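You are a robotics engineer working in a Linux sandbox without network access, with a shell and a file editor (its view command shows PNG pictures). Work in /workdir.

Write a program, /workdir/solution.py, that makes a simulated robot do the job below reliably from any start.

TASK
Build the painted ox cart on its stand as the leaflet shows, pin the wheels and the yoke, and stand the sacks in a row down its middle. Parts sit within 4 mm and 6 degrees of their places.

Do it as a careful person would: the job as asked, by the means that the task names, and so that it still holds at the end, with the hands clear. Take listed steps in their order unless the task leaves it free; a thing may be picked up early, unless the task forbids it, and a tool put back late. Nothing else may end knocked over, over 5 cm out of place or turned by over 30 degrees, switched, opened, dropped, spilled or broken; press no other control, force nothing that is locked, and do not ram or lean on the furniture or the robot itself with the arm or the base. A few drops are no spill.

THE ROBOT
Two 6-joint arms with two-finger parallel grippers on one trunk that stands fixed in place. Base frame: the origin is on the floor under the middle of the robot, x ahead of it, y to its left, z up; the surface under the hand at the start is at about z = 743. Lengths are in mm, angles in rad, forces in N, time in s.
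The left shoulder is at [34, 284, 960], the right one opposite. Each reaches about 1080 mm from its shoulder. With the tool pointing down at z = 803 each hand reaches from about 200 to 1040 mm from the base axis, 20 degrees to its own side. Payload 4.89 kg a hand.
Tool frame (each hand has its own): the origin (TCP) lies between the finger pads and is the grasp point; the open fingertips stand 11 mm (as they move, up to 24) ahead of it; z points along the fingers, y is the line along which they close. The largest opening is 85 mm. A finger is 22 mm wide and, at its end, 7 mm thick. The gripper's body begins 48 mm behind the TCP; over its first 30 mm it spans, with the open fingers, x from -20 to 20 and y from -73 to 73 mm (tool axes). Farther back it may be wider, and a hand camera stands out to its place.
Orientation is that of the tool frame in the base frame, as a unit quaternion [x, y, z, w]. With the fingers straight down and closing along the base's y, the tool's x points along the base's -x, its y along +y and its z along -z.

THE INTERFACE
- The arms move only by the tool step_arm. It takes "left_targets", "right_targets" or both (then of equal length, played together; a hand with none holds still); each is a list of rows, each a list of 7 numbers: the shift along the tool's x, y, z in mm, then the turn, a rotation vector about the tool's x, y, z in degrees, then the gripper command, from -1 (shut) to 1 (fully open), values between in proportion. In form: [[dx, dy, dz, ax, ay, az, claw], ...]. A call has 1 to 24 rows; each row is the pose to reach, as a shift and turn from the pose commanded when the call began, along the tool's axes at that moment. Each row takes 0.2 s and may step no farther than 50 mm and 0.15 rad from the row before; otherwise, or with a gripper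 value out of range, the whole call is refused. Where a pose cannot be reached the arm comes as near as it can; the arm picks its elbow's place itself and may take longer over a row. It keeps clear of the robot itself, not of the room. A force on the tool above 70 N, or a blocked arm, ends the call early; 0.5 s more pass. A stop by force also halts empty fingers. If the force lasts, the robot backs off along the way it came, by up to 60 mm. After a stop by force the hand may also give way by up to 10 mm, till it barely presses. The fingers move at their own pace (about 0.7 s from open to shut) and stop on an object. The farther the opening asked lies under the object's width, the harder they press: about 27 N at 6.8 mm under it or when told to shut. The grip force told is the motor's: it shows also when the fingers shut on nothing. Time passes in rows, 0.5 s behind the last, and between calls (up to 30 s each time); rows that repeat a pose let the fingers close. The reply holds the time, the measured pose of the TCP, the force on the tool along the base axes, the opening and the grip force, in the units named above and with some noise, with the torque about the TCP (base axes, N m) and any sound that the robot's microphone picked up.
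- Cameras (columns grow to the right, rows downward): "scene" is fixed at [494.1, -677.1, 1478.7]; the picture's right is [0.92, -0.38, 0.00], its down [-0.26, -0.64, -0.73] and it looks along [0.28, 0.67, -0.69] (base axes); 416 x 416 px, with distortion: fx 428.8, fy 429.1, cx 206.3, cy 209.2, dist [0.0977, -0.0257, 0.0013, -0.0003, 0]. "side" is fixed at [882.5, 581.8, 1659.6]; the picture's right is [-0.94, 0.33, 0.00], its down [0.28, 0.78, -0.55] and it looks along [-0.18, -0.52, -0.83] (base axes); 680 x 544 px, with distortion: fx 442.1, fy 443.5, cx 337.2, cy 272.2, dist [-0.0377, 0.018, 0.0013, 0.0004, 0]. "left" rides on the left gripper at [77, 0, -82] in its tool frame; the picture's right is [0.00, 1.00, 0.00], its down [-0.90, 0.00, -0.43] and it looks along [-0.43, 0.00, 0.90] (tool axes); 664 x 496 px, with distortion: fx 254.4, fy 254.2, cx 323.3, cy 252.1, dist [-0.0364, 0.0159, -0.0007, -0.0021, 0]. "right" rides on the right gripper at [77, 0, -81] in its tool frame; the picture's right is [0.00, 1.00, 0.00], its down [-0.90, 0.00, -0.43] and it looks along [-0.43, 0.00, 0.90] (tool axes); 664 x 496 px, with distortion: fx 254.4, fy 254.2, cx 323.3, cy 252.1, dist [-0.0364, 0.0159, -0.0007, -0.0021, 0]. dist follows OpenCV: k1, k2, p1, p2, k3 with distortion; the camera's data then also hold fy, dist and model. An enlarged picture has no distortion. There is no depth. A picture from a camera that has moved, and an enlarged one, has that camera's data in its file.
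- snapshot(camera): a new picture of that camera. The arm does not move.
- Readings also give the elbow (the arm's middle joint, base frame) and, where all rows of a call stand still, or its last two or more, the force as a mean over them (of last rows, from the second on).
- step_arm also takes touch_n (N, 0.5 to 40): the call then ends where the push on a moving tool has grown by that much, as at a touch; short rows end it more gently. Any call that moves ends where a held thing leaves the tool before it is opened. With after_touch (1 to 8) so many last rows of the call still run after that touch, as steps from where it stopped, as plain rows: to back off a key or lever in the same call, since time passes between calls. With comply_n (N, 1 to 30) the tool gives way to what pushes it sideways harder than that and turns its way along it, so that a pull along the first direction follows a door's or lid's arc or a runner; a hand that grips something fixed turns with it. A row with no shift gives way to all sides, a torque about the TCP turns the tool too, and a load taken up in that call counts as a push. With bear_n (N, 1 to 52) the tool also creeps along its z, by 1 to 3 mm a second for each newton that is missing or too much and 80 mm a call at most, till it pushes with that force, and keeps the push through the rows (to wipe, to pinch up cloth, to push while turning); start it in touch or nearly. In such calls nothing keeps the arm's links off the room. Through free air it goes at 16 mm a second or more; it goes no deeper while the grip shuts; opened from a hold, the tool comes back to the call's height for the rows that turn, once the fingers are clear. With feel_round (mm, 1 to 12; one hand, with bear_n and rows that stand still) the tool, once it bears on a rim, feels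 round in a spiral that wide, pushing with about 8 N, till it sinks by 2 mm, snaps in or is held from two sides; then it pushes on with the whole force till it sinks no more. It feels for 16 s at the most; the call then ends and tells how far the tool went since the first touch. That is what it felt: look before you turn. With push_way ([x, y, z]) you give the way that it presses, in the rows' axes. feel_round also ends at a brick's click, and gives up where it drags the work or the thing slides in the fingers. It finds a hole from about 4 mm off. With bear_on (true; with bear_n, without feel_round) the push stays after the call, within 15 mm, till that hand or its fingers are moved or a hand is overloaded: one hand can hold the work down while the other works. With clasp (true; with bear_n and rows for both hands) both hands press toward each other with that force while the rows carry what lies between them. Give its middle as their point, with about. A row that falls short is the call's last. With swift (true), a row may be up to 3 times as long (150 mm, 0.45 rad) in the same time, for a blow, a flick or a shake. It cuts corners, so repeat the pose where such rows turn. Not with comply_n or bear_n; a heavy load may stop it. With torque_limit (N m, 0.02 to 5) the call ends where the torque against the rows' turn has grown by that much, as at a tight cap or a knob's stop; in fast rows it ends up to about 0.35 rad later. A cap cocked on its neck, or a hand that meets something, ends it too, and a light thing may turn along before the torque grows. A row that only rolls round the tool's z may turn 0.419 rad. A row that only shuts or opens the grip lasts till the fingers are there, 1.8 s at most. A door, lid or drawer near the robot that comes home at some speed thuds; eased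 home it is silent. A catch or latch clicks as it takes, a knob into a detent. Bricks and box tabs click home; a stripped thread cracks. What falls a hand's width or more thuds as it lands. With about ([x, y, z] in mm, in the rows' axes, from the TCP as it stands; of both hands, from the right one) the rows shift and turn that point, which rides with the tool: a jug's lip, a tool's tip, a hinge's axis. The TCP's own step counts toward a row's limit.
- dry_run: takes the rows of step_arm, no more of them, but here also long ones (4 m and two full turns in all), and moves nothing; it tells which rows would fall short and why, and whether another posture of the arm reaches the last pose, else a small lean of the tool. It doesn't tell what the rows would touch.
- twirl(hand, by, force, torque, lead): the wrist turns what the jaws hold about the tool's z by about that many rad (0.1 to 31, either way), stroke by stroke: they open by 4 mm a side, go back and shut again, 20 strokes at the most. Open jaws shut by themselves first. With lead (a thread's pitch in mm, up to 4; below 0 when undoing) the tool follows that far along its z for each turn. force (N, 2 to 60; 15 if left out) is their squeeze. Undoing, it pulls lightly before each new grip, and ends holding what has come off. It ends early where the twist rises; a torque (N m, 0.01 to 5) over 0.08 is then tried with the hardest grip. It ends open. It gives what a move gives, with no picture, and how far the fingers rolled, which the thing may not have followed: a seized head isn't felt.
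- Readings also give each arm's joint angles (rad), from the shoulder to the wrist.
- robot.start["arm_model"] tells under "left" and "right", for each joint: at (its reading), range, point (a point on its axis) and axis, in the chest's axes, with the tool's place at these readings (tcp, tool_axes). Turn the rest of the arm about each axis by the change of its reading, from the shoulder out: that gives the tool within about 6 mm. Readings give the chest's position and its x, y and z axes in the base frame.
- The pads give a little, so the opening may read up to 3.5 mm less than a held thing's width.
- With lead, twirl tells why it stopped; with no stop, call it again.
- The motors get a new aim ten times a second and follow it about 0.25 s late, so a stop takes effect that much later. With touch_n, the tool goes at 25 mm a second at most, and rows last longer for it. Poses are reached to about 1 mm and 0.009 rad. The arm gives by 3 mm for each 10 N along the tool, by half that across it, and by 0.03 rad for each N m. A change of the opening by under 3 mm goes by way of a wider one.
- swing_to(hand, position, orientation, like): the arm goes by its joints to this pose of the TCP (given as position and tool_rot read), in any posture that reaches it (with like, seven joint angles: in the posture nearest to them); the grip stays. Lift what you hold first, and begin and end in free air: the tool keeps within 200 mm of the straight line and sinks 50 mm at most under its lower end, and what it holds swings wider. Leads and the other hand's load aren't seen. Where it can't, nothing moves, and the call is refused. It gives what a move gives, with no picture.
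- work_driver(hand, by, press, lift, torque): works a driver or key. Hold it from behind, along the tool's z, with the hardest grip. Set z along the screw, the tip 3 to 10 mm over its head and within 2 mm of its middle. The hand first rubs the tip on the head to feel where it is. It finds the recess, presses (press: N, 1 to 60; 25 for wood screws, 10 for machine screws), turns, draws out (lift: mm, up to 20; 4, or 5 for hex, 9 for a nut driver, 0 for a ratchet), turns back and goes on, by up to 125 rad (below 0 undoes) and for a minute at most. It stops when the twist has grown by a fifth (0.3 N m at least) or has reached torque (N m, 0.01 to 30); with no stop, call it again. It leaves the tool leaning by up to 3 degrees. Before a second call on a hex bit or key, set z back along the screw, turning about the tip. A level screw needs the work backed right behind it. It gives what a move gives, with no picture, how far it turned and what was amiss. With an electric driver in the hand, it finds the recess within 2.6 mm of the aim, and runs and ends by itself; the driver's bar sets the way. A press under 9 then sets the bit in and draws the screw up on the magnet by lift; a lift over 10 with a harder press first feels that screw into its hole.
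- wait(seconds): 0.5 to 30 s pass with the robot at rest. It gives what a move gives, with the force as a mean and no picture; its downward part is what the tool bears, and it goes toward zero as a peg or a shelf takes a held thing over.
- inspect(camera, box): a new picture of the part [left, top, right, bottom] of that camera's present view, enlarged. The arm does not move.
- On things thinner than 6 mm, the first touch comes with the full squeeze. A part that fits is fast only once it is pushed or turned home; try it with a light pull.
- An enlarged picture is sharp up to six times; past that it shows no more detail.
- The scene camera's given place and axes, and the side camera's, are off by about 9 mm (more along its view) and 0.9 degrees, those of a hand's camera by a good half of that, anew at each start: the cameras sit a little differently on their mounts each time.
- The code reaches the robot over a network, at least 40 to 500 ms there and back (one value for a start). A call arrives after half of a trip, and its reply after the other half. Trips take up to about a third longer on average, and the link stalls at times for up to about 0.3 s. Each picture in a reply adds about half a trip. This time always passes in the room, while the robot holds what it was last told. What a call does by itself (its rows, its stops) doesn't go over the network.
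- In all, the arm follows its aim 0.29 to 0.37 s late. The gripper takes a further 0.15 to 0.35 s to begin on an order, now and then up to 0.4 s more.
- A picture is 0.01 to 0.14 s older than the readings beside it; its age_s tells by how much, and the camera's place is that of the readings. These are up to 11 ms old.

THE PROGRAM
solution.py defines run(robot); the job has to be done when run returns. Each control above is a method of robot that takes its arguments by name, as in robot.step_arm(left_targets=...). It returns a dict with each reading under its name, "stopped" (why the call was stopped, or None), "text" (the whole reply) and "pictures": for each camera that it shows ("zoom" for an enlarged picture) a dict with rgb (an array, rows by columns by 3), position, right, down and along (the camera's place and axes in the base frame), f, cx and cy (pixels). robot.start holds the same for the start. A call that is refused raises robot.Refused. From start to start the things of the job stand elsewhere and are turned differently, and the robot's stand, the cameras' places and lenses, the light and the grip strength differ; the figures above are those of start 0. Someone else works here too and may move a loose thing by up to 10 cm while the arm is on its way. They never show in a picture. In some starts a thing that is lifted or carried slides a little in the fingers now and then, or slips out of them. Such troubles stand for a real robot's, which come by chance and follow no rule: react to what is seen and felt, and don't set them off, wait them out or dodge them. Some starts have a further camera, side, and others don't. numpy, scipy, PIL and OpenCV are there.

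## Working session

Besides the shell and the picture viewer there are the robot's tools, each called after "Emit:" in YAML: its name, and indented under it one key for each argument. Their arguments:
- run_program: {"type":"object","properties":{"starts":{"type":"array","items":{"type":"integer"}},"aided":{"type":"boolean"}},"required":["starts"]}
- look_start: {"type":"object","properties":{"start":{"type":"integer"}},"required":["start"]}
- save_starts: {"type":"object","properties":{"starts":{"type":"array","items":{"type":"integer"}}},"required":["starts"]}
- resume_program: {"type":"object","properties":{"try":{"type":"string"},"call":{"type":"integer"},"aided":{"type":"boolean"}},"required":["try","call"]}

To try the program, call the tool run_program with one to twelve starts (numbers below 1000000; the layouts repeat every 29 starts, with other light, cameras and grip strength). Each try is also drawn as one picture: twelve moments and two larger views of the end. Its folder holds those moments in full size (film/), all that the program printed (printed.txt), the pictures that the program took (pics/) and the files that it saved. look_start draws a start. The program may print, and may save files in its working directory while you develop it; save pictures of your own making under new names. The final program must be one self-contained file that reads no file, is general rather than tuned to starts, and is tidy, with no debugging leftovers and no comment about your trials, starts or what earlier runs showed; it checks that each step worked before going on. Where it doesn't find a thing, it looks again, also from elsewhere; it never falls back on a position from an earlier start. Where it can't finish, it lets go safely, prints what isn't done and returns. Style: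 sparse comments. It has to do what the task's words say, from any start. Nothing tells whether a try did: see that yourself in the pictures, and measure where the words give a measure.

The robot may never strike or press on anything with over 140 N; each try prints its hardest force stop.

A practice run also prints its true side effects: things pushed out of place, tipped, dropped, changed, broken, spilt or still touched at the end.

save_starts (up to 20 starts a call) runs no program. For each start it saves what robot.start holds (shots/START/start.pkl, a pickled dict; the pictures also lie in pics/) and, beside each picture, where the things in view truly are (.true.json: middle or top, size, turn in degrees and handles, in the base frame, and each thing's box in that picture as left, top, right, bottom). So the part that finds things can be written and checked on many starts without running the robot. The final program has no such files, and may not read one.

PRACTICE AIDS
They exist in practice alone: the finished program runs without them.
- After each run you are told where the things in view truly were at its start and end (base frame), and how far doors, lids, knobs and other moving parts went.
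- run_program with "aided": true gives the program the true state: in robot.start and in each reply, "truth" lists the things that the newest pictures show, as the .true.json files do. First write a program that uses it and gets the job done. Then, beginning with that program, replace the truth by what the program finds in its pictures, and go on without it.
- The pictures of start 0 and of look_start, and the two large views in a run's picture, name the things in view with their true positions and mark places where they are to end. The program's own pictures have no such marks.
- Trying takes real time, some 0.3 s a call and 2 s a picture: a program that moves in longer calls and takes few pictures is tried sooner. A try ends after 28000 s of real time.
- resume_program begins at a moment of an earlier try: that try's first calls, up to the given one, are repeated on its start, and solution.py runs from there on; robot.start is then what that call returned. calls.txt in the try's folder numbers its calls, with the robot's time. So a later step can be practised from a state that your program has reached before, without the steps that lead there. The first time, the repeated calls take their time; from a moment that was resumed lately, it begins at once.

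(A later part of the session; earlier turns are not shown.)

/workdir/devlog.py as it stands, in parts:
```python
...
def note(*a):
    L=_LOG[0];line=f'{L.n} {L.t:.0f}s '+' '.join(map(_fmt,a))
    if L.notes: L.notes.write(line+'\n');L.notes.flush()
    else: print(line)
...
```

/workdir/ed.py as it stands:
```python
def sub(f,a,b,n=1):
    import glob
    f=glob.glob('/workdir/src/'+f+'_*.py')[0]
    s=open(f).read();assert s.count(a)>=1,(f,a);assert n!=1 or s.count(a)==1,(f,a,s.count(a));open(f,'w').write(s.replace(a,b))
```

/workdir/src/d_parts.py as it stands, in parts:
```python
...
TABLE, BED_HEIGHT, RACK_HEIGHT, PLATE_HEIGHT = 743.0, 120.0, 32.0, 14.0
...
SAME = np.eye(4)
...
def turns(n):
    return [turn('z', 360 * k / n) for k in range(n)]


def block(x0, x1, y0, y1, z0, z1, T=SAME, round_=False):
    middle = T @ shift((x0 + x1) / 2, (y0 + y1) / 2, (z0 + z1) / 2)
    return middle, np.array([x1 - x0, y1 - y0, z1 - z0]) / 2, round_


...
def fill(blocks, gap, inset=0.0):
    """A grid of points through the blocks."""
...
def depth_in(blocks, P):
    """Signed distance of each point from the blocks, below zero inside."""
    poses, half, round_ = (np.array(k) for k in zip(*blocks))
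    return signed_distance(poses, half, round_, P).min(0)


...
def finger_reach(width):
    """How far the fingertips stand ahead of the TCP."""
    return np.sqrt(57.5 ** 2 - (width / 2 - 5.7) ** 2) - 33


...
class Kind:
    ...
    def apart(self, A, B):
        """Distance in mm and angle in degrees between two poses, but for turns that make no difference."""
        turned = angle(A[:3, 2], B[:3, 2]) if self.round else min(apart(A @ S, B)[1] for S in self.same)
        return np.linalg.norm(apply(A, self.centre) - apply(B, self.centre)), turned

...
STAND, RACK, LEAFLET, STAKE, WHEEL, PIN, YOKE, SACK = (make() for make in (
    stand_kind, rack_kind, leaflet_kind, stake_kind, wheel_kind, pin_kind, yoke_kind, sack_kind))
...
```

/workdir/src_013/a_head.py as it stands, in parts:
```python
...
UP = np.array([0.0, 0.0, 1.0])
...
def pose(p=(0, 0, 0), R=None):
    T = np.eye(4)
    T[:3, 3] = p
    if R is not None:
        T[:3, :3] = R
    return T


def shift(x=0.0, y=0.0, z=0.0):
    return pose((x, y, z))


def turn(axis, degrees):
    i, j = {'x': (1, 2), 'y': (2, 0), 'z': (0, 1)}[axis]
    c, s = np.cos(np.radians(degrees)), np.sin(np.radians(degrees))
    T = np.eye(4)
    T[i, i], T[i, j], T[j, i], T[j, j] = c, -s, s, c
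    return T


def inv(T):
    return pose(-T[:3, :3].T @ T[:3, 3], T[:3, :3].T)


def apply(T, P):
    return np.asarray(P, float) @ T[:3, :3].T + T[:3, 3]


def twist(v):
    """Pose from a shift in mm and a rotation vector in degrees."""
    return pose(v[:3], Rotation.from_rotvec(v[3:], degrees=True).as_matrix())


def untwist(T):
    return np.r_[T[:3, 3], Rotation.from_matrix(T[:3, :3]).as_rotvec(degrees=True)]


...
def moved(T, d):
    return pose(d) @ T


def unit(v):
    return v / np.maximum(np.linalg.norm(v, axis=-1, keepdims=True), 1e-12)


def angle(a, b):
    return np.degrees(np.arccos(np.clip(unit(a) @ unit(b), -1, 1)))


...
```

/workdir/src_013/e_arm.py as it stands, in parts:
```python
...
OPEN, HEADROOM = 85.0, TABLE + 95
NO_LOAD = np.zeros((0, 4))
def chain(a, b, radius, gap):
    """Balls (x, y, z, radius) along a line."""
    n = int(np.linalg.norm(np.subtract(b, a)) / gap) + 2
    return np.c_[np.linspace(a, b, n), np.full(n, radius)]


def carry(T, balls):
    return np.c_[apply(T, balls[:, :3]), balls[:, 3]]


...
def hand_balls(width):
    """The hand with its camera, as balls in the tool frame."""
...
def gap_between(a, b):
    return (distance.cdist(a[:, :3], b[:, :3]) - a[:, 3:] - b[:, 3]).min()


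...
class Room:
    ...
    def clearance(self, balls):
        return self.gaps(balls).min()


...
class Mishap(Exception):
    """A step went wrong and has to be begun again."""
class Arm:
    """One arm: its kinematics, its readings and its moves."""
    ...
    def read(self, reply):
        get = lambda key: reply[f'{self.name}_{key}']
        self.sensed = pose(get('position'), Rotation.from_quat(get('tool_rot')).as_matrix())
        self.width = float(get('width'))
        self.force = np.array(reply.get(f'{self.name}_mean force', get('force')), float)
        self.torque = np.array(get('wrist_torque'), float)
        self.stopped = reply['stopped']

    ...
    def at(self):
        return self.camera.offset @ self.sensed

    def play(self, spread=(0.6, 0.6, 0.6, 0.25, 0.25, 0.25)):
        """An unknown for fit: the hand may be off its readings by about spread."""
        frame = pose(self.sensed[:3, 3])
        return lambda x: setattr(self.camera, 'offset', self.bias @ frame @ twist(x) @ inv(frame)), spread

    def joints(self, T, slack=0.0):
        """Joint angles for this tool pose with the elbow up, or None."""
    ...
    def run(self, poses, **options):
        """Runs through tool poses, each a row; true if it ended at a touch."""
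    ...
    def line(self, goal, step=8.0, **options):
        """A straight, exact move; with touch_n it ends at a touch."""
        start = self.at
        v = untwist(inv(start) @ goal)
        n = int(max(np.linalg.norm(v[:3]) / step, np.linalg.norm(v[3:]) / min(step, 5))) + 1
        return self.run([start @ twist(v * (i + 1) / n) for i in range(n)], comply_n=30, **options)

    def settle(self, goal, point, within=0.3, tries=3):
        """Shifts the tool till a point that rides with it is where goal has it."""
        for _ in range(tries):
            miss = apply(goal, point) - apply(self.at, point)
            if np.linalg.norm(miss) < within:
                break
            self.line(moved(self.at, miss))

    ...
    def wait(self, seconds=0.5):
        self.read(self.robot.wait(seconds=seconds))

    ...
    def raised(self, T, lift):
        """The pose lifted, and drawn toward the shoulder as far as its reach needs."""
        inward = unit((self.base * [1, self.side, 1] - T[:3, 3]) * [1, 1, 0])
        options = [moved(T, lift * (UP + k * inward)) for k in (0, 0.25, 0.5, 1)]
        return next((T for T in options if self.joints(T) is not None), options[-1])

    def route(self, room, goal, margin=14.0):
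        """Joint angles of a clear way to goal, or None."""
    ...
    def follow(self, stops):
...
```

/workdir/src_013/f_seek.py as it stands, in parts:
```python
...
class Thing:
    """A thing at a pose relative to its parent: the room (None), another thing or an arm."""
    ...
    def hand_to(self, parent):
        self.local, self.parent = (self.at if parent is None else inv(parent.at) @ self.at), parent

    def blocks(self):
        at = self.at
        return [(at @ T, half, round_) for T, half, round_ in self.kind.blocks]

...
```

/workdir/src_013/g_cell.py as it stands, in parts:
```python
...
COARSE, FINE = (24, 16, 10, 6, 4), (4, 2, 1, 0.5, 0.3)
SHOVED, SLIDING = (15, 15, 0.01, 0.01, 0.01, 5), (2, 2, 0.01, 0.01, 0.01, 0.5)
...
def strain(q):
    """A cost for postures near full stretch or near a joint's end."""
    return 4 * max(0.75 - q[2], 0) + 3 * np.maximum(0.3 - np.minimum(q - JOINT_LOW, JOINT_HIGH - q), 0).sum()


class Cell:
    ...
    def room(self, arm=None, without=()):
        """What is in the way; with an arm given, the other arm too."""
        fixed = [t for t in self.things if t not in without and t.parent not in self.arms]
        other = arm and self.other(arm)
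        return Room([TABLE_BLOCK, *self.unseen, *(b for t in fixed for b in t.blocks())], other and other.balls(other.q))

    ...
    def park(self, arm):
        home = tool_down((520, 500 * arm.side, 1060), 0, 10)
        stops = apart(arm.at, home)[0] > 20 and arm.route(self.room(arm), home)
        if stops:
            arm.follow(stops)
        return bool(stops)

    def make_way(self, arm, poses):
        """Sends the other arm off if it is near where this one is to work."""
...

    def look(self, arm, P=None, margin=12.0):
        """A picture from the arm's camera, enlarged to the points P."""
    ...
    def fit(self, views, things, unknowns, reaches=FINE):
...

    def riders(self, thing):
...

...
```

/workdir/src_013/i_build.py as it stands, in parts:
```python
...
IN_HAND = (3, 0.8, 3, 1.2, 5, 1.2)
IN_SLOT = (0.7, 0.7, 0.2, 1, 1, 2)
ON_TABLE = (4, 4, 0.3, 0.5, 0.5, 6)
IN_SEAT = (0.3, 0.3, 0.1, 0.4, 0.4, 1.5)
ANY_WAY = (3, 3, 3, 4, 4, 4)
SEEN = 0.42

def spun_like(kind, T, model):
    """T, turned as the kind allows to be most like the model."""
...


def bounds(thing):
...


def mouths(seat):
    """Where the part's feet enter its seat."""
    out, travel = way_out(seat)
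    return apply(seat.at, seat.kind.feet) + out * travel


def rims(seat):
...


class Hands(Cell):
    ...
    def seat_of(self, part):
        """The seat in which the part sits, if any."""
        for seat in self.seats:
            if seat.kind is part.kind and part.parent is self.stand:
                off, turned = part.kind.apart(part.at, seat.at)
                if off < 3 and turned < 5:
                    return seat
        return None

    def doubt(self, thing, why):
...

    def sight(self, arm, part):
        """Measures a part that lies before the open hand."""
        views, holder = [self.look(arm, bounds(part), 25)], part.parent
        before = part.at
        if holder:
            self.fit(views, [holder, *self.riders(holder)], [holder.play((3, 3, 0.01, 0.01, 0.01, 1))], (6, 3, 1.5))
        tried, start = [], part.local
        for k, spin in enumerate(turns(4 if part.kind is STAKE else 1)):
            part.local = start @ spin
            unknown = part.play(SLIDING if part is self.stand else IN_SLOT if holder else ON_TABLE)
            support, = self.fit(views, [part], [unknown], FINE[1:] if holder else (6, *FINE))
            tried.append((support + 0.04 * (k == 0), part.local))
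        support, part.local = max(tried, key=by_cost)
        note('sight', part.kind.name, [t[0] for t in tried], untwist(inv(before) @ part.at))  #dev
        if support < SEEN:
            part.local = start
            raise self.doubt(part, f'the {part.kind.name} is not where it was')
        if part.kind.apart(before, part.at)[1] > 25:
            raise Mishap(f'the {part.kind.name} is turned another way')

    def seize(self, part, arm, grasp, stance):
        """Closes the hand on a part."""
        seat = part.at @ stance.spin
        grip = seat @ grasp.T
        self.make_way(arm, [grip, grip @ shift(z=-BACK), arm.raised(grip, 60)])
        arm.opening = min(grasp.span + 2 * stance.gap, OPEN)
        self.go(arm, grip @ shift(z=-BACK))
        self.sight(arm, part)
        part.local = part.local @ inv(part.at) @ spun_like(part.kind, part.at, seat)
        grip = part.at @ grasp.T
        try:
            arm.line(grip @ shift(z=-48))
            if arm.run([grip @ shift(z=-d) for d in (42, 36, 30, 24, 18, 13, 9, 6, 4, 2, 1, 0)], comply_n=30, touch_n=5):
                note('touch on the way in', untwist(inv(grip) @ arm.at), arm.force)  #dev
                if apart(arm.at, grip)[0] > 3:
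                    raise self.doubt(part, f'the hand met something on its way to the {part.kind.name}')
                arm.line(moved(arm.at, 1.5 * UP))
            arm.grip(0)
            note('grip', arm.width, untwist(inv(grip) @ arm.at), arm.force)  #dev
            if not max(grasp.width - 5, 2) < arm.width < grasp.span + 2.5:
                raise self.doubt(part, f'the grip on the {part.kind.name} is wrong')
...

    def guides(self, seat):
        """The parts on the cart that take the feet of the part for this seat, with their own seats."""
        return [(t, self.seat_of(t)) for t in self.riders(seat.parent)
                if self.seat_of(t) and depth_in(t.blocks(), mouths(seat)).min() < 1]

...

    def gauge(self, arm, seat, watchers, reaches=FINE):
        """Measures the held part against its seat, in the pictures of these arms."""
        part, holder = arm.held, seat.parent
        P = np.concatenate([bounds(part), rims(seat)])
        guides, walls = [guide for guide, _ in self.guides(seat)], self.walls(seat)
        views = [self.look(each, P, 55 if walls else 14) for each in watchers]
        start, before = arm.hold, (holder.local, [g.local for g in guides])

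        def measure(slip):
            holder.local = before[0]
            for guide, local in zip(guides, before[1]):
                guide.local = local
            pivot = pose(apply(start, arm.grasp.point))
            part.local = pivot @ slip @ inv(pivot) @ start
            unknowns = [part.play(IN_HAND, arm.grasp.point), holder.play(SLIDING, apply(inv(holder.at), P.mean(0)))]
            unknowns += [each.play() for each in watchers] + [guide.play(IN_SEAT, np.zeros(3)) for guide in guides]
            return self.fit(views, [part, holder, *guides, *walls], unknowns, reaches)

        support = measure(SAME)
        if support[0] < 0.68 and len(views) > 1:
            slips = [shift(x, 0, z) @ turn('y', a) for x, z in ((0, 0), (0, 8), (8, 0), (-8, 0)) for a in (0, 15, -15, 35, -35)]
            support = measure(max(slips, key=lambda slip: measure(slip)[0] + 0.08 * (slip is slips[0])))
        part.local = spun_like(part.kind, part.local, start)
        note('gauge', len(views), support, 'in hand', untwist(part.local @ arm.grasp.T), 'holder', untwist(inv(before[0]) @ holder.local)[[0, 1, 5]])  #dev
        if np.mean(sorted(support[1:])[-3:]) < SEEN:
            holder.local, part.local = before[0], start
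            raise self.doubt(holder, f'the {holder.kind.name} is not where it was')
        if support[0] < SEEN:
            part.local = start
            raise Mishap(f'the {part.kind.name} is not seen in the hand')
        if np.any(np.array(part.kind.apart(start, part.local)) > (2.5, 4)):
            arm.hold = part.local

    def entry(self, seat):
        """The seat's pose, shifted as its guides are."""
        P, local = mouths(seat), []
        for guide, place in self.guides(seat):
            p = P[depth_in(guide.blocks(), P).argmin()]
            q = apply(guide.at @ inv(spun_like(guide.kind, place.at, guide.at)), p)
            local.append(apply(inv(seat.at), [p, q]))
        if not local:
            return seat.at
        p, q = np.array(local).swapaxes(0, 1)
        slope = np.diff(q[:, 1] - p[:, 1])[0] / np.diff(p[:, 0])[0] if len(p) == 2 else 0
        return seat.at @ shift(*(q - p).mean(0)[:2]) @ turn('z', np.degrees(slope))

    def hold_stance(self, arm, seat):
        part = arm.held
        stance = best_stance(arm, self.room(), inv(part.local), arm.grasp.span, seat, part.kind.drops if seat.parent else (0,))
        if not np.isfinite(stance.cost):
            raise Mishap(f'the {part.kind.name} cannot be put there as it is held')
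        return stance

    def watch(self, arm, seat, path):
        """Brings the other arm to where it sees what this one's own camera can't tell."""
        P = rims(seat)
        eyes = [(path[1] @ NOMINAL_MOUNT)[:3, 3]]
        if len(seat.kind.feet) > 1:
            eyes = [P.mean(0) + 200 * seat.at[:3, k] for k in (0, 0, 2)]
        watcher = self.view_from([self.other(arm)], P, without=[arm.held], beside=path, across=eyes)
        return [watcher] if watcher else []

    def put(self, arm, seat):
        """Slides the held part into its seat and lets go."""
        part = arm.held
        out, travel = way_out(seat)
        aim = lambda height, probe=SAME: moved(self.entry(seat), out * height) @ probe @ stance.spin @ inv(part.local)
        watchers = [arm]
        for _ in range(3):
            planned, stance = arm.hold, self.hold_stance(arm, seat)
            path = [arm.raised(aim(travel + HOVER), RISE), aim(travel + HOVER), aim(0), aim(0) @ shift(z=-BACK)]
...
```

```bash
cd /workdir && ./py - <<'E'
from ed import sub
sub('d',"""        self.grasps = sorted(grasps, key=lambda grasp: grasp.cost)
""","""        self.grasps = sorted((grasp for grasp in grasps if depth_in(blocks, apply(grasp.T, [CAMERA_BODY]))[0] > 36),
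                             key=lambda grasp: grasp.cost)
        self.radius = np.linalg.norm(mesh.tris - mesh.middle, axis=2).max()
""")
sub('d',"UPRIGHT = turn('x', 90)\n","UPRIGHT, CAMERA_BODY = turn('x', 90), np.array([83.0, 0, -98])\n")
sub('e',"chain((83, -9, -98), (83, 9, -98), 27, 20)","chain(CAMERA_BODY - (0, 9, 0), CAMERA_BODY + (0, 9, 0), 27, 20)")
sub('a',"import collections\n","import collections\nimport copy\n")
sub('e',"""        self.held = self.grasp = self.hold = None
""","""        self.held = self.grasp = self.hold = None
        self.troubles = 0
""")
sub('e',"""        return self.run([start @ twist(v * (i + 1) / n) for i in range(n)], comply_n=30, **options)""",
"""        return self.run([start @ twist(v * (i + 1) / n) for i in range(n)], **{'comply_n': 30, **options})""")
sub('e',"""    def wait(self, seconds=0.5):
        self.read(self.robot.wait(seconds=seconds))

""","""    def take_up(self, part, grasp):
        \"\"\"Enters the part as held; the fingers have set it square between them.\"\"\"
        slid = untwist(inv(self.at) @ part.at @ grasp.T) * (1, 0, 1, 0, 1, 0)
        part.local, part.parent = twist(slid) @ inv(grasp.settled), self
        self.held, self.grasp, self.hold, self.troubles = part, grasp, part.local, 0

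    def present_grasp(self):
        grasp = copy.copy(self.grasp)
        grasp.settled = inv(self.held.local)
        return grasp

""")
sub('f',"""    for reach_mm in reaches:
        found,""","""    for setter, _ in unknowns:
        setter(np.zeros(6))
    for reach_mm in reaches:
        found,""")
sub('g',"""        if stops is None and self.park(self.other(arm)):
            stops = arm.route(self.room(arm), goal)
        if stops is None:
            raise Mishap(f'no clear way for the {arm.name} arm')
        arm.follow(stops)
""","""        if stops is None:
            raise Mishap(f'no clear way for the {arm.name} arm')
        arm.follow(stops)
""")
sub('g',"""    def go(self, arm, goal):
        stops = arm.route(self.room(arm), goal)
""","""    def way_to(self, arm, goal):
        \"\"\"A clear way for the arm; the other one is sent off if that helps and it holds nothing.\"\"\"
        stops, other = arm.route(self.room(arm), goal), self.other(arm)
        if stops is None and not other.held and self.park(other):
            stops = arm.route(self.room(arm), goal)
        return stops

    def go(self, arm, goal):
        stops = self.way_to(arm, goal)
""")
sub('g',"""            stops = arm.route(self.room(arm), T)
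            if stops is None and not self.other(arm).held and self.park(self.other(arm)):
                stops = arm.route(self.room(arm), T)
            if stops:""","""            stops = self.way_to(arm, T)
            if stops:""")
E
cat > src/h_plan.py <<'E'
# ---------------------------------------------------------------- choosing grasps

BACK, HOVER, RISE = 65.0, 3.5, 30.0
GAPS = (6.0, 3.5, 2.0)
SET_DOWN, HAND_OVER, AIMLESS = 5.0, 10.0, 45.0
Stance = collections.namedtuple('Stance', 'cost spin gap drop')
Plan = collections.namedtuple('Plan', 'cost arm grasp take direct')
Meeting = collections.namedtuple('Meeting', 'cost place grasp stance')
Step = collections.namedtuple('Step', 'cost seat meeting')
NO_STANCE = Stance(np.inf, SAME, 0, 0)
NO_PLAN = Plan(np.inf, None, None, NO_STANCE, False)
NO_MEETING = Meeting(np.inf, None, None, NO_STANCE)


def by_cost(option):
    return option[0]


def way_out(seat):
    """The way in which a part leaves its seat, and how far it goes till it is free."""
    if seat.parent is None:
        return UP, 0.0
    if seat.parent.kind is STAND:
        return seat.at[:3, 2], seat.kind.travel
    return UP, max(0.0, -apply(seat.local, seat.kind.mesh.tris)[..., 2].min())


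def approach(T):
    return [T @ shift(z=-d) for d in (0, 12, 30, BACK)]


def passage(arm, room, poses, width, limit):
    """The cost of tight gaps and awkward postures at these tool poses; endless if over the limit."""
    cost = 0.0
    for T in poses:
        q = arm.joints(T)
        gap = 0 if q is None else room.clearance(arm.balls(q, width, NO_LOAD))
        cost += np.inf if gap < 0.2 else 1 / (gap + 0.5) + strain(q) / 8
        if cost >= limit:
            return np.inf
    return cost


def best_stance(arm, room, hold, width, seat, drops=(0,)):
    """How best to have the tool at hold, in the frame of a part that is at seat, and to get there and away."""
    out, travel = way_out(seat)
    hover = out * (travel + HOVER)
    options = []
    for spin, drop in itertools.product(seat.kind.same, drops):
        T = moved(seat.at, out * drop) @ spin @ hold
        q = arm.joints(T) if T[2, 2] < 0.2 and abs(T[2, 1]) < 0.93 else None
        if q is not None:
            options.append((strain(q) + 4 * abs(T[2, 1]) + drop / 3 + 0.1 * abs(q[5]), spin, drop, T))
    best, fitting = NO_STANCE, 0
    for cost, spin, drop, T in sorted(options, key=by_cost):
        if cost >= best.cost or fitting >= 4:
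            break
        way = [moved(T, k * (hover - out * drop)) for k in (0, 0.5, 1)]
        cost += passage(arm, room, way + [arm.raised(way[-1], RISE)], width, best.cost - cost)
        fitting += np.isfinite(best.cost) and np.isfinite(cost)
        for gap in GAPS:
            total = cost + (GAPS[0] - gap) / 3
            if total < best.cost:
                total += passage(arm, room, approach(T), width + 2 * gap, best.cost - total)
                best = min(best, Stance(total, spin, gap, drop), key=by_cost)
    return best


def hands_gap(giving, giving_span, taking, taking_span):
    """The least gap between two hands while one comes to a part and the other leaves it."""
    a, b = (hand_balls(round(span + 2 * GAPS[0])) for span in (giving_span, taking_span))
    gap = np.inf
    for A, B in [(giving, T) for T in approach(taking)] + [(T, taking) for T in approach(giving)[1:]]:
        gap = min(gap, gap_between(carry(A, a), carry(B, b)))
        if gap < 0:
            break
    return gap


class Planner:
    """Plans the moves of one part while nothing else moves."""

    def __init__(self, cell, part):
        self.cell, self.part, self.kind = cell, part, part.kind
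        self.room = cell.room(without=[part])
        self.take, self.put, self.move = map(functools.lru_cache(None), (self.take, self.put, self.move))

    def take(self, arm, grasp, lie):
        return best_stance(arm, self.room, grasp.T, grasp.span, lie)

    def put(self, arm, grasp, seat):
        if seat.parent and not grasp.mounts:
            return NO_STANCE
        return best_stance(arm, self.room, grasp.settled, grasp.span, seat, self.kind.drops if seat.parent else (0,))

    def move(self, lie, seat):
        """The best way to take the part from where it lies to a seat in one grasp."""
        best = NO_PLAN
        for grasp, arm in itertools.product(self.kind.grasps, self.cell.arms):
            if grasp.cost < best.cost and grasp.mounts:
                take = self.take(arm, grasp, lie)
                if grasp.cost + take.cost < best.cost:
                    best = min(best, Plan(grasp.cost + take.cost + self.put(arm, grasp, seat).cost, arm, grasp, take, True), key=by_cost)
        return best

    @functools.cached_property
    def places(self):
        """Points on the table with room for the part, the roomiest first."""
        things = [t for t in self.cell.things if t is not self.part]
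        edge = max(t.at[0, 3] for t in things if t.kind is LEAFLET)
        P = fill([block(edge - 420, edge - 160, -560, 560, TABLE, TABLE)], 20)
        free = depth_in([b for t in things for b in t.blocks()], P + 14 * UP) - self.kind.radius
        rank = np.where(free > 6, np.minimum(free, 70) - 0.08 * np.abs(P[:, 1]), -np.inf)
        places = []
        while len(places) < 8 and np.isfinite(rank.max()):
            places.append(P[rank.argmax()])
            rank[np.linalg.norm(P - places[-1], axis=1) < 90] = -np.inf
        return places

    @functools.cached_property
    def spots(self):
        """The ways to lay the part on those places."""
        spots = []
        for p, rest, yaw in itertools.product(self.places, self.kind.rests, turns(8)):
            spots.append(Thing(self.kind, moved(yaw @ rest, p - apply(yaw @ rest, self.kind.mesh.middle) * (1, 1, 0))))
        return spots

    def set_down(self, arm, grasp, seat, limit):
        """The best spot for the held part, from which it can go on to the seat."""
        best = Step(limit, None, None)
        if limit > SET_DOWN + 4:
            spots = sorted(((SET_DOWN + self.put(arm, grasp, spot).cost + self.cell.variety * self.cell.chance.random(), spot)
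                            for spot in self.spots), key=by_cost)
            for cost, spot in spots[:24]:
                if cost + 3 < best.cost:
                    best = min(best, Step(cost + min(self.move(spot, seat).cost, AIMLESS), spot, None), key=by_cost)
        return best

    def meeting_place(self, giver, giving, taking, spans):
        """The best (cost, pose) of the part in the air for the two tool poses in its frame."""
        a, b = giving[:3, 2], taking[:3, 2]
        y = unit(b - a) * giver.side
        z = unit(np.cross(np.cross(y, -a - b + 0.01 * giving[:3, 0]), y))
        frame = inv(pose((giving + taking)[:3, 3] / 2, np.c_[np.cross(y, z), y, z]))
        arms, options = (giver, self.cell.other(giver)), []
        for pitch, yaw, roll in itertools.product((0, -40, -80, 40, 90, -130, 180), (0, 35, -35), (0, 25, -25)):
            for k, (p, height) in enumerate(itertools.product(self.places[:3], (170, 260))):
                place = pose(p + height * UP) @ turn('z', yaw) @ turn('x', roll) @ turn('y', pitch) @ frame
                qs = [arm.joints(place @ T) for arm, T in zip(arms, (giving, taking))]
                if all(q is not None for q in qs):
                    options.append((sum(map(strain, qs)) + 0.15 * k + (abs(pitch) + abs(yaw) + abs(roll)) / 100, place, qs))
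        for cost, place, qs in sorted(options, key=by_cost)[:25]:
            balls = [arm.balls(q, span, NO_LOAD) for arm, q, span in zip(arms, qs, spans)]
            links = sum(map(len, Arm.LINKS))
            if min(gap_between(balls[0][:links], balls[1]), gap_between(balls[1][:links], balls[0])) > 40:
                tight = sum(passage(arm, self.room, approach(place @ T), span, 1) for arm, T, span in zip(arms, (giving, taking), spans))
                if np.isfinite(tight) and min(map(self.room.clearance, balls)) > 20:
                    return cost + tight, place
        return np.inf, None

    def meeting(self, giver, given, grasp):
        """How the other hand can take the part over with this grasp."""
        options = []
        for spin in self.kind.same[::3 if self.kind.round else 1]:
            taking = spin @ grasp.T
            if angle(given.settled[:3, 2], taking[:3, 2]) > 55:
                gap = hands_gap(given.settled, given.span, taking, grasp.span)
                if gap > 4:
                    options.append((12 / min(gap, 20), spin, taking))
        for tight, spin, taking in sorted(options, key=by_cost)[:2]:
            cost, place = self.meeting_place(giver, given.settled, taking, (given.span, grasp.span))
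            if place is not None:
                return Meeting(tight + cost, place, grasp, Stance(0, spin, GAPS[0], 0))
        return NO_MEETING

    def onward(self, arm, grasp, seat, limit=np.inf, passes=2, mount=True):
        """The best next step with the held part: into the seat, onto the table or into the other hand."""
        best = Step(limit, None, None)
        if mount:
            best = min(best, Step(grasp.cost + 2 * self.put(arm, grasp, seat).cost, seat, None), key=by_cost)
        best = min(best, self.set_down(arm, grasp, seat, best.cost), key=by_cost)
        taker = self.cell.other(arm)
        for left, other in itertools.product(range(passes), self.kind.grasps):
            cost = HAND_OVER + other.cost
            if other.mounts and cost + left * HAND_OVER + 3 < best.cost:
                cost += 2 * self.put(taker, other, seat).cost + other.cost if left == 0 else 0
                meeting = self.meeting(arm, grasp, other) if cost < best.cost else NO_MEETING
                cost += meeting.cost
                if left and cost < best.cost:
                    rest = self.onward(taker, other, seat, best.cost - cost, left)
                    cost += rest.cost if rest.seat or rest.meeting else np.inf
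                best = min(best, Step(cost, None, meeting), key=by_cost)
        return best

    def detour(self, seat, limit):
        """The best first grasp for a way to the seat on which the part is grasped anew."""
        takes = sorted(((grasp.cost + self.take(arm, grasp, self.part).cost + self.cell.variety * self.cell.chance.random(), arm, grasp)
                        for grasp, arm in itertools.product(self.kind.grasps, self.cell.arms)), key=by_cost)
        best = NO_PLAN._replace(cost=limit)
        for cost, arm, grasp in takes[:6]:
            if cost < best.cost:
                step = self.onward(arm, grasp, seat, min(best.cost - cost, 2 * AIMLESS), mount=False)
                best = min(best, Plan(cost + step.cost, arm, grasp, self.take(arm, grasp, self.part), False), key=by_cost)
        return best


def share_out(planners, seats):
    """The planner of that part for the first seat which leaves the easiest parts for the other seats."""
    cost = lambda order: sum(min(planner.move(planner.part, seat).cost, 40 - k) for k, (planner, seat) in enumerate(zip(order, seats)))
    return min(itertools.permutations(planners, min(len(planners), len(seats))), key=cost)[0]


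E
./py - <<'E'
s=open('/workdir/src/i_build.py').read()
a=s.index("    def sight(self, arm, part):");b=s.index("    def guides(self, seat):")
s=s[:a]+'''    def sight(self, arm, part):
        """Measures a part that lies before the open hand."""
        views, holder = [self.look(arm, bounds(part), 25)], part.parent
        before = part.at
        if holder:
            self.fit(views, [holder, *self.riders(holder)], [holder.play((3, 3, 0.01, 0.01, 0.01, 1))], (6, 3, 1.5))
        spread = SLIDING if part is self.stand else IN_SLOT if holder else ON_TABLE if lies_flat(part) else LEANING
        tried, start = [], part.local
        for k, spin in enumerate(turns(4 if part.kind is STAKE else 1)):
            part.local = start @ spin
            support, = self.fit(views, [part], [part.play(spread)], FINE[1:] if holder else (6, *FINE))
            tried.append((support + 0.04 * (k == 0), part.local))
        support, part.local = max(tried, key=by_cost)
        note('sight', part.kind.name, [t[0] for t in tried], untwist(inv(before) @ part.at))  #dev
        if support < SEEN:
            part.local = start
            raise self.doubt(part, f'the {part.kind.name} is not where it was')
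        if part.kind.apart(before, part.at)[1] > 25:
            raise self.doubt(part, f'the {part.kind.name} is turned another way')

    def find_in_hand(self, arm, views, watchers):
        """Measures how the held part lies in the fingers, between which it may have slid or turned."""
        part, pads = arm.held, pose(pad_middle(arm))
        tried = []
        for (x, z), a in itertools.product(((0, 0), (0, 8), (8, 0), (-8, 0)), (0, 15, -15, 35, -35)):
            part.local = pads @ shift(x, 0, z) @ turn('y', a) @ inv(pads) @ arm.hold
            unknowns = [part.play(IN_HAND, apply(inv(part.local), pads[:3, 3]))] + [each.play() for each in watchers[1:]]
            support, = self.fit(views, [part], unknowns, (7, *FINE))
            tried.append((support + 0.08 * (not tried), part.local))
            if tried[0][0] > 0.76:
                break
        support, local = max(tried, key=by_cost)
        note('in hand', len(tried), support, untwist(local @ arm.grasp.settled))  #dev
        part.local = spun_like(part.kind, local, arm.hold) if support > SEEN else arm.hold
        return support > SEEN

    def keep_hold(self, arm):
        """Takes the measured lie of the held part as the one to go by, if it has slid; true if so."""
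        slid = np.any(np.array(arm.held.kind.apart(arm.hold, arm.held.local)) > (2.5, 4))
        if slid:
            arm.hold = arm.held.local
        return slid

    def come_to(self, part, arm, grasp, stance):
        """Brings the open hand before a part that lies, and gives the pose in which to grip it."""
        seat = part.at @ stance.spin
        grip = seat @ grasp.T
        self.make_way(arm, [grip, grip @ shift(z=-BACK), arm.raised(grip, 60)])
        arm.opening = min(grasp.span + 2 * stance.gap, OPEN)
        self.go(arm, grip @ shift(z=-BACK))
        self.sight(arm, part)
        return spun_like(part.kind, part.at, seat) @ grasp.T

    def seize(self, part, arm, grasp, grip):
        """Closes the open hand on a part."""
        opening = arm.opening
        try:
            arm.line(grip @ shift(z=-48))
            if arm.run([grip @ shift(z=-d) for d in (42, 36, 30, 24, 18, 13, 9, 6, 4, 2, 1, 0)], comply_n=30, touch_n=5):
                note('touch on the way in', untwist(inv(grip) @ arm.at), arm.force)  #dev
                if apart(arm.at, grip)[0] > 3:
                    raise self.doubt(part, f'the hand met something on its way to the {part.kind.name}')
                arm.line(moved(arm.at, 1.5 * UP))
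            arm.grip(0)
            note('grip', arm.width, untwist(inv(grip) @ arm.at), arm.force)  #dev
            if not max(grasp.width - 5, 2) < arm.width < grasp.span + 2.5:
                raise self.doubt(part, f'the grip on the {part.kind.name} is wrong')
        except Mishap:
            self.release(arm, opening)
            raise

    def release(self, arm, opening):
        arm.grip(min(opening, OPEN))
        arm.line(arm.at @ shift(z=-BACK))

    def pick(self, part, plan):
        arm, grasp = plan.arm, plan.grasp
        grip = self.come_to(part, arm, grasp, plan.take)
        self.seize(part, arm, grasp, grip)
        out, travel = way_out(part)
        hover = moved(arm.at, out * (travel + HOVER))
        lie = part.local, part.parent
        arm.take_up(part, grasp, grip)
        sag = 0 if part.parent is None or lie[1] else max(part.kind.radius - RISE, 0) * (grasp.cost > 3)
        if arm.line(hover, 5, touch_n=15) or arm.line(arm.raised(hover, RISE + sag), touch_n=15):
            (part.local, part.parent), arm.held = lie, None
            arm.line(grip, 5, touch_n=5)
            self.release(arm, grasp.span + 2 * plan.take.gap)
            raise self.doubt(part, f'the {part.kind.name} is stuck')

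    def hand_over(self, giver, meeting):
        """Passes the held part to the other hand."""
        part, taker, grasp = giver.held, self.other(giver), meeting.grasp
        goal = meeting.place @ inv(part.local)
        self.make_way(giver, [goal])
        self.go(giver, goal)
        taker.opening = min(grasp.span + 2 * GAPS[0], OPEN)
        self.go(taker, part.at @ meeting.stance.spin @ grasp.T @ shift(z=-BACK))
        if not self.find_in_hand(giver, [self.look(arm, bounds(part), 25) for arm in (giver, taker)], [giver, taker]):
            raise Mishap(f'the {part.kind.name} is not seen in the hand')
        self.keep_hold(giver)
        grip = part.at @ meeting.stance.spin @ grasp.T
        if hands_gap(giver.at, giver.grasp.span, grip, grasp.span) < 2.5 or any(taker.joints(T) is None for T in approach(grip)):
            raise Mishap(f'the {part.kind.name} has turned in the hand')
        self.seize(part, taker, grasp, grip)
        giver.held = None
        taker.take_up(part, grasp, grip)
        self.release(giver, giver.grasp.span + 2 * GAPS[0])
        self.park(giver)

'''+s[b:]
a=s.index("    def gauge(self");b=s.index("    def entry(self, seat):")
s=s[:a]+'''    def gauge(self, arm, seat, watchers, reaches=FINE):
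        """Measures the held part against its seat, in the pictures of these arms."""
        part, stand = arm.held, self.stand
        P = np.concatenate([bounds(part), rims(seat)])
        guides, walls = [guide for guide, _ in self.guides(seat)], self.walls(seat)
        views = [self.look(each, P, 55 if walls else 14) for each in watchers]
        before = {thing: thing.local for thing in [stand, *guides]}

        def measure():
            for thing, local in before.items():
                thing.local = local
            unknowns = [part.play(IN_HAND, apply(inv(part.local), pad_middle(arm))), stand.play(SLIDING, apply(inv(stand.at), P.mean(0)))]
            unknowns += [each.play() for each in watchers] + [guide.play(IN_SEAT, np.zeros(3)) for guide in guides]
            return self.fit(views, [part, stand, *guides, *walls], unknowns, reaches)

        part.local = arm.hold
        support = measure()
        if support[0] < 0.68 and len(views) > 1:
            self.find_in_hand(arm, views, watchers)
            support = measure()
        part.local = spun_like(part.kind, part.local, arm.hold)
        note('gauge', len(views), support, 'in hand', untwist(part.local @ arm.grasp.T), 'holder', untwist(inv(before[stand]) @ stand.local)[[0, 1, 5]])  #dev
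        if np.mean(sorted(support[1:])[-3:]) < SEEN:
            stand.local, part.local = before[stand], arm.hold
            raise self.doubt(stand, 'the stand is not where it was')
        if support[0] < SEEN:
            part.local = arm.hold
            raise Mishap(f'the {part.kind.name} is not seen in the hand')
        return self.keep_hold(arm)

'''+s[b:]
a=s.index("    def hold_stance(self");b=s.index("    def watch(self")
s=s[:a]+'''    def hold_stance(self, arm, seat):
        stance = Planner(self, arm.held).put(arm, arm.present_grasp(), seat)
        if not np.isfinite(stance.cost):
            raise Mishap(f'the {seat.kind.name} cannot be put there as it is held')
        return stance

'''+s[b:]
a=s.index("    def put(self, arm, seat):")
s=s[:a]+'''    def lay(self, arm, spot):
        """Sets the held part down on the table, by feel."""
        part, stance = arm.held, self.hold_stance(arm, spot)
        goal = spot.at @ stance.spin @ inv(part.local)
        above = arm.raised(goal, RISE + part.kind.radius / 2)
        self.make_way(arm, [above, goal, goal @ shift(z=-BACK)])
        self.go(arm, above)
        if not arm.line(moved(goal, 10 * UP), 5, touch_n=4):
            arm.line(moved(goal, -3 * UP), 2, touch_n=4)
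        self.let_loose(arm, arm.grasp.span + 2 * stance.gap)

    def let_loose(self, arm, opening):
        part, arm.held = arm.held, None
        part.hand_to(None)
        self.doubts.append(part)
        self.release(arm, opening)

    def mount(self, arm, seat):
        """Slides the held part into its seat and lets go."""
        part = arm.held
        out, travel = way_out(seat)
        aim = lambda height, probe=SAME: moved(self.entry(seat), out * height) @ probe @ stance.spin @ inv(part.local)
        for _ in range(3):
            stance = self.hold_stance(arm, seat)
            path = [arm.raised(aim(travel + HOVER), RISE), aim(travel + HOVER), aim(0), aim(0) @ shift(z=-BACK)]
            self.make_way(arm, path)
            self.go(arm, path[0])
            watchers = [arm] + self.watch(arm, seat, path)
            if not self.gauge(arm, seat, watchers, (7, *FINE)):
                break
        try:
            self.insert(arm, seat, aim, stance.drop, watchers)
        except Mishap:
            if arm.width > 2:
                height = (arm.at - aim(0))[:3, 3] @ out
                arm.line(moved(arm.at, out * max(travel + HOVER - height, 0)))
                arm.line(arm.raised(arm.at, RISE))
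            raise
        arm.held = None
        part.local, part.parent = seat.local @ stance.spin, self.stand
        self.release(arm, arm.grasp.span + 2 * stance.gap)
        self.confirm(part, seat, watchers)

    def insert(self, arm, seat, aim, drop, watchers):
        part = arm.held
        out, travel = way_out(seat)
        lever, end = 2 * np.abs(part.kind.feet[:, 0]).max(), drop or -1.2
        left = lambda: (arm.at - aim(0))[:3, 3] @ out
        if arm.line(aim(travel + HOVER), 5, touch_n=5):
            raise Mishap(f'the {part.kind.name} met something on its way')
        for attempt in range(9):
            probe = SAME
            if attempt in (0, 1, 5):
                self.gauge(arm, seat, watchers)
            else:
                x, a, b = self.chance.normal(size=3) * (0.35 + 0.05 * attempt)
                probe = shift(x, (a + b) / 2 if lever else a) @ turn('z', np.degrees((a - b) / lever) if lever else 0)
            hover = aim(travel + HOVER, probe)
            arm.line(hover, 3)
            arm.settle(hover, apply(part.local, part.kind.feet.mean(0)))
            start = arm.at
            off = untwist(inv(hover @ part.local) @ start @ part.local)  #dev
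            slow = np.arange(travel + HOVER - 1, max(travel - 5, end), -1.0)
            heights = [*slow, *np.linspace(slow[-1], end, int((slow[-1] - end) / 4) + 2)[1:]]
            touched = arm.run([moved(start, out * (h - travel - HOVER)) for h in heights], comply_n=30, touch_n=4)
            note('insert', attempt, 'off', off, 'short', left(), touched, 'then', untwist(inv(aim(left()) @ part.local) @ part.at), arm.force, arm.torque)  #dev
            for _ in range(2):
                if left() > drop + 1.5 and (not touched or left() < travel - 6):
                    touched = arm.line(moved(arm.at, out * (end - left())), 2, touch_n=4, comply_n=2 if touched else 30)
                    note('push', left(), touched, arm.force)  #dev
            if left() < drop + 1.5:
                return
            arm.line(moved(arm.at, out * (travel + HOVER - left())), 5)
        raise Mishap(f'the {part.kind.name} does not go in')

    def confirm(self, part, seat, watchers):
        """Looks whether the part has stayed where it was put."""
        stand, walls = self.stand, self.walls(seat)
        views = [self.look(each, bounds(part), 55 if walls else 22) for each in watchers]
        unknowns = [part.play(ANY_WAY), stand.play(SLIDING, apply(inv(stand.at), part.centre))]
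        support = self.fit(views, [part, stand, *walls], unknowns + [each.play() for each in watchers])
        part.local = spun_like(part.kind, part.local, seat.local)
        note('confirm', support, untwist(inv(spun_like(part.kind, seat.local, part.local)) @ part.local))  #dev
        if min(support[0], max(support[1:])) < SEEN or not self.seat_of(part):
            raise self.doubt(part, f'the {part.kind.name} does not sit right')


'''
s=s.replace("ANY_WAY = (3, 3, 3, 4, 4, 4)\n","LEANING = (2, 2, 0.7, 1.5, 1.5, 3)\nANY_WAY = (3, 3, 3, 4, 4, 4)\n")
s=s.replace('''def mouths(seat):''','''def lies_flat(part):
    return any(angle(part.at[2, :3], rest[2, :3]) < 4 for rest in part.kind.rests) or part.kind.round and abs(part.at[2, 2]) < 0.07


def pad_middle(arm):
    return (finger_reach(arm.grasp.width) - 8) * UP


def mouths(seat):''')
s=s.replace("""                if off < 3 and turned < 5:""","""                if off < 3.2 and turned < (12 if part.kind is PIN else 5):""")
open('/workdir/src/i_build.py','w').write(s)
from ed import sub
sub('e','''    def take_up(self, part, grasp):
        """Enters the part as held; the fingers have set it square between them."""
        slid = untwist(inv(self.at) @ part.at @ grasp.T) * (1, 0, 1, 0, 1, 0)
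''','''    def take_up(self, part, grasp, grip):
        """Enters the part as held by a hand that was to be at grip; the fingers have set it square between them."""
        slid = untwist(inv(self.at) @ grip) * (1, 0, 1, 0, 1, 0)
''')
E
tail -c 300 src/g_cell.py | cat -A | tail -5; tail -c 100 src_013/i_build.py | cat -A | tail -4
```

```text
                    self.things += self.search(kind, views, WORK_LOW, WORK_HIGH, missing)$
            if sum(t.kind in (YOKE, SACK, PIN) for t in self.things) == 7:$
                return$
$
$
elf.seat_of(part):$
            raise self.doubt(part, f'the {part.kind.name} does not sit right')$
$
$
```

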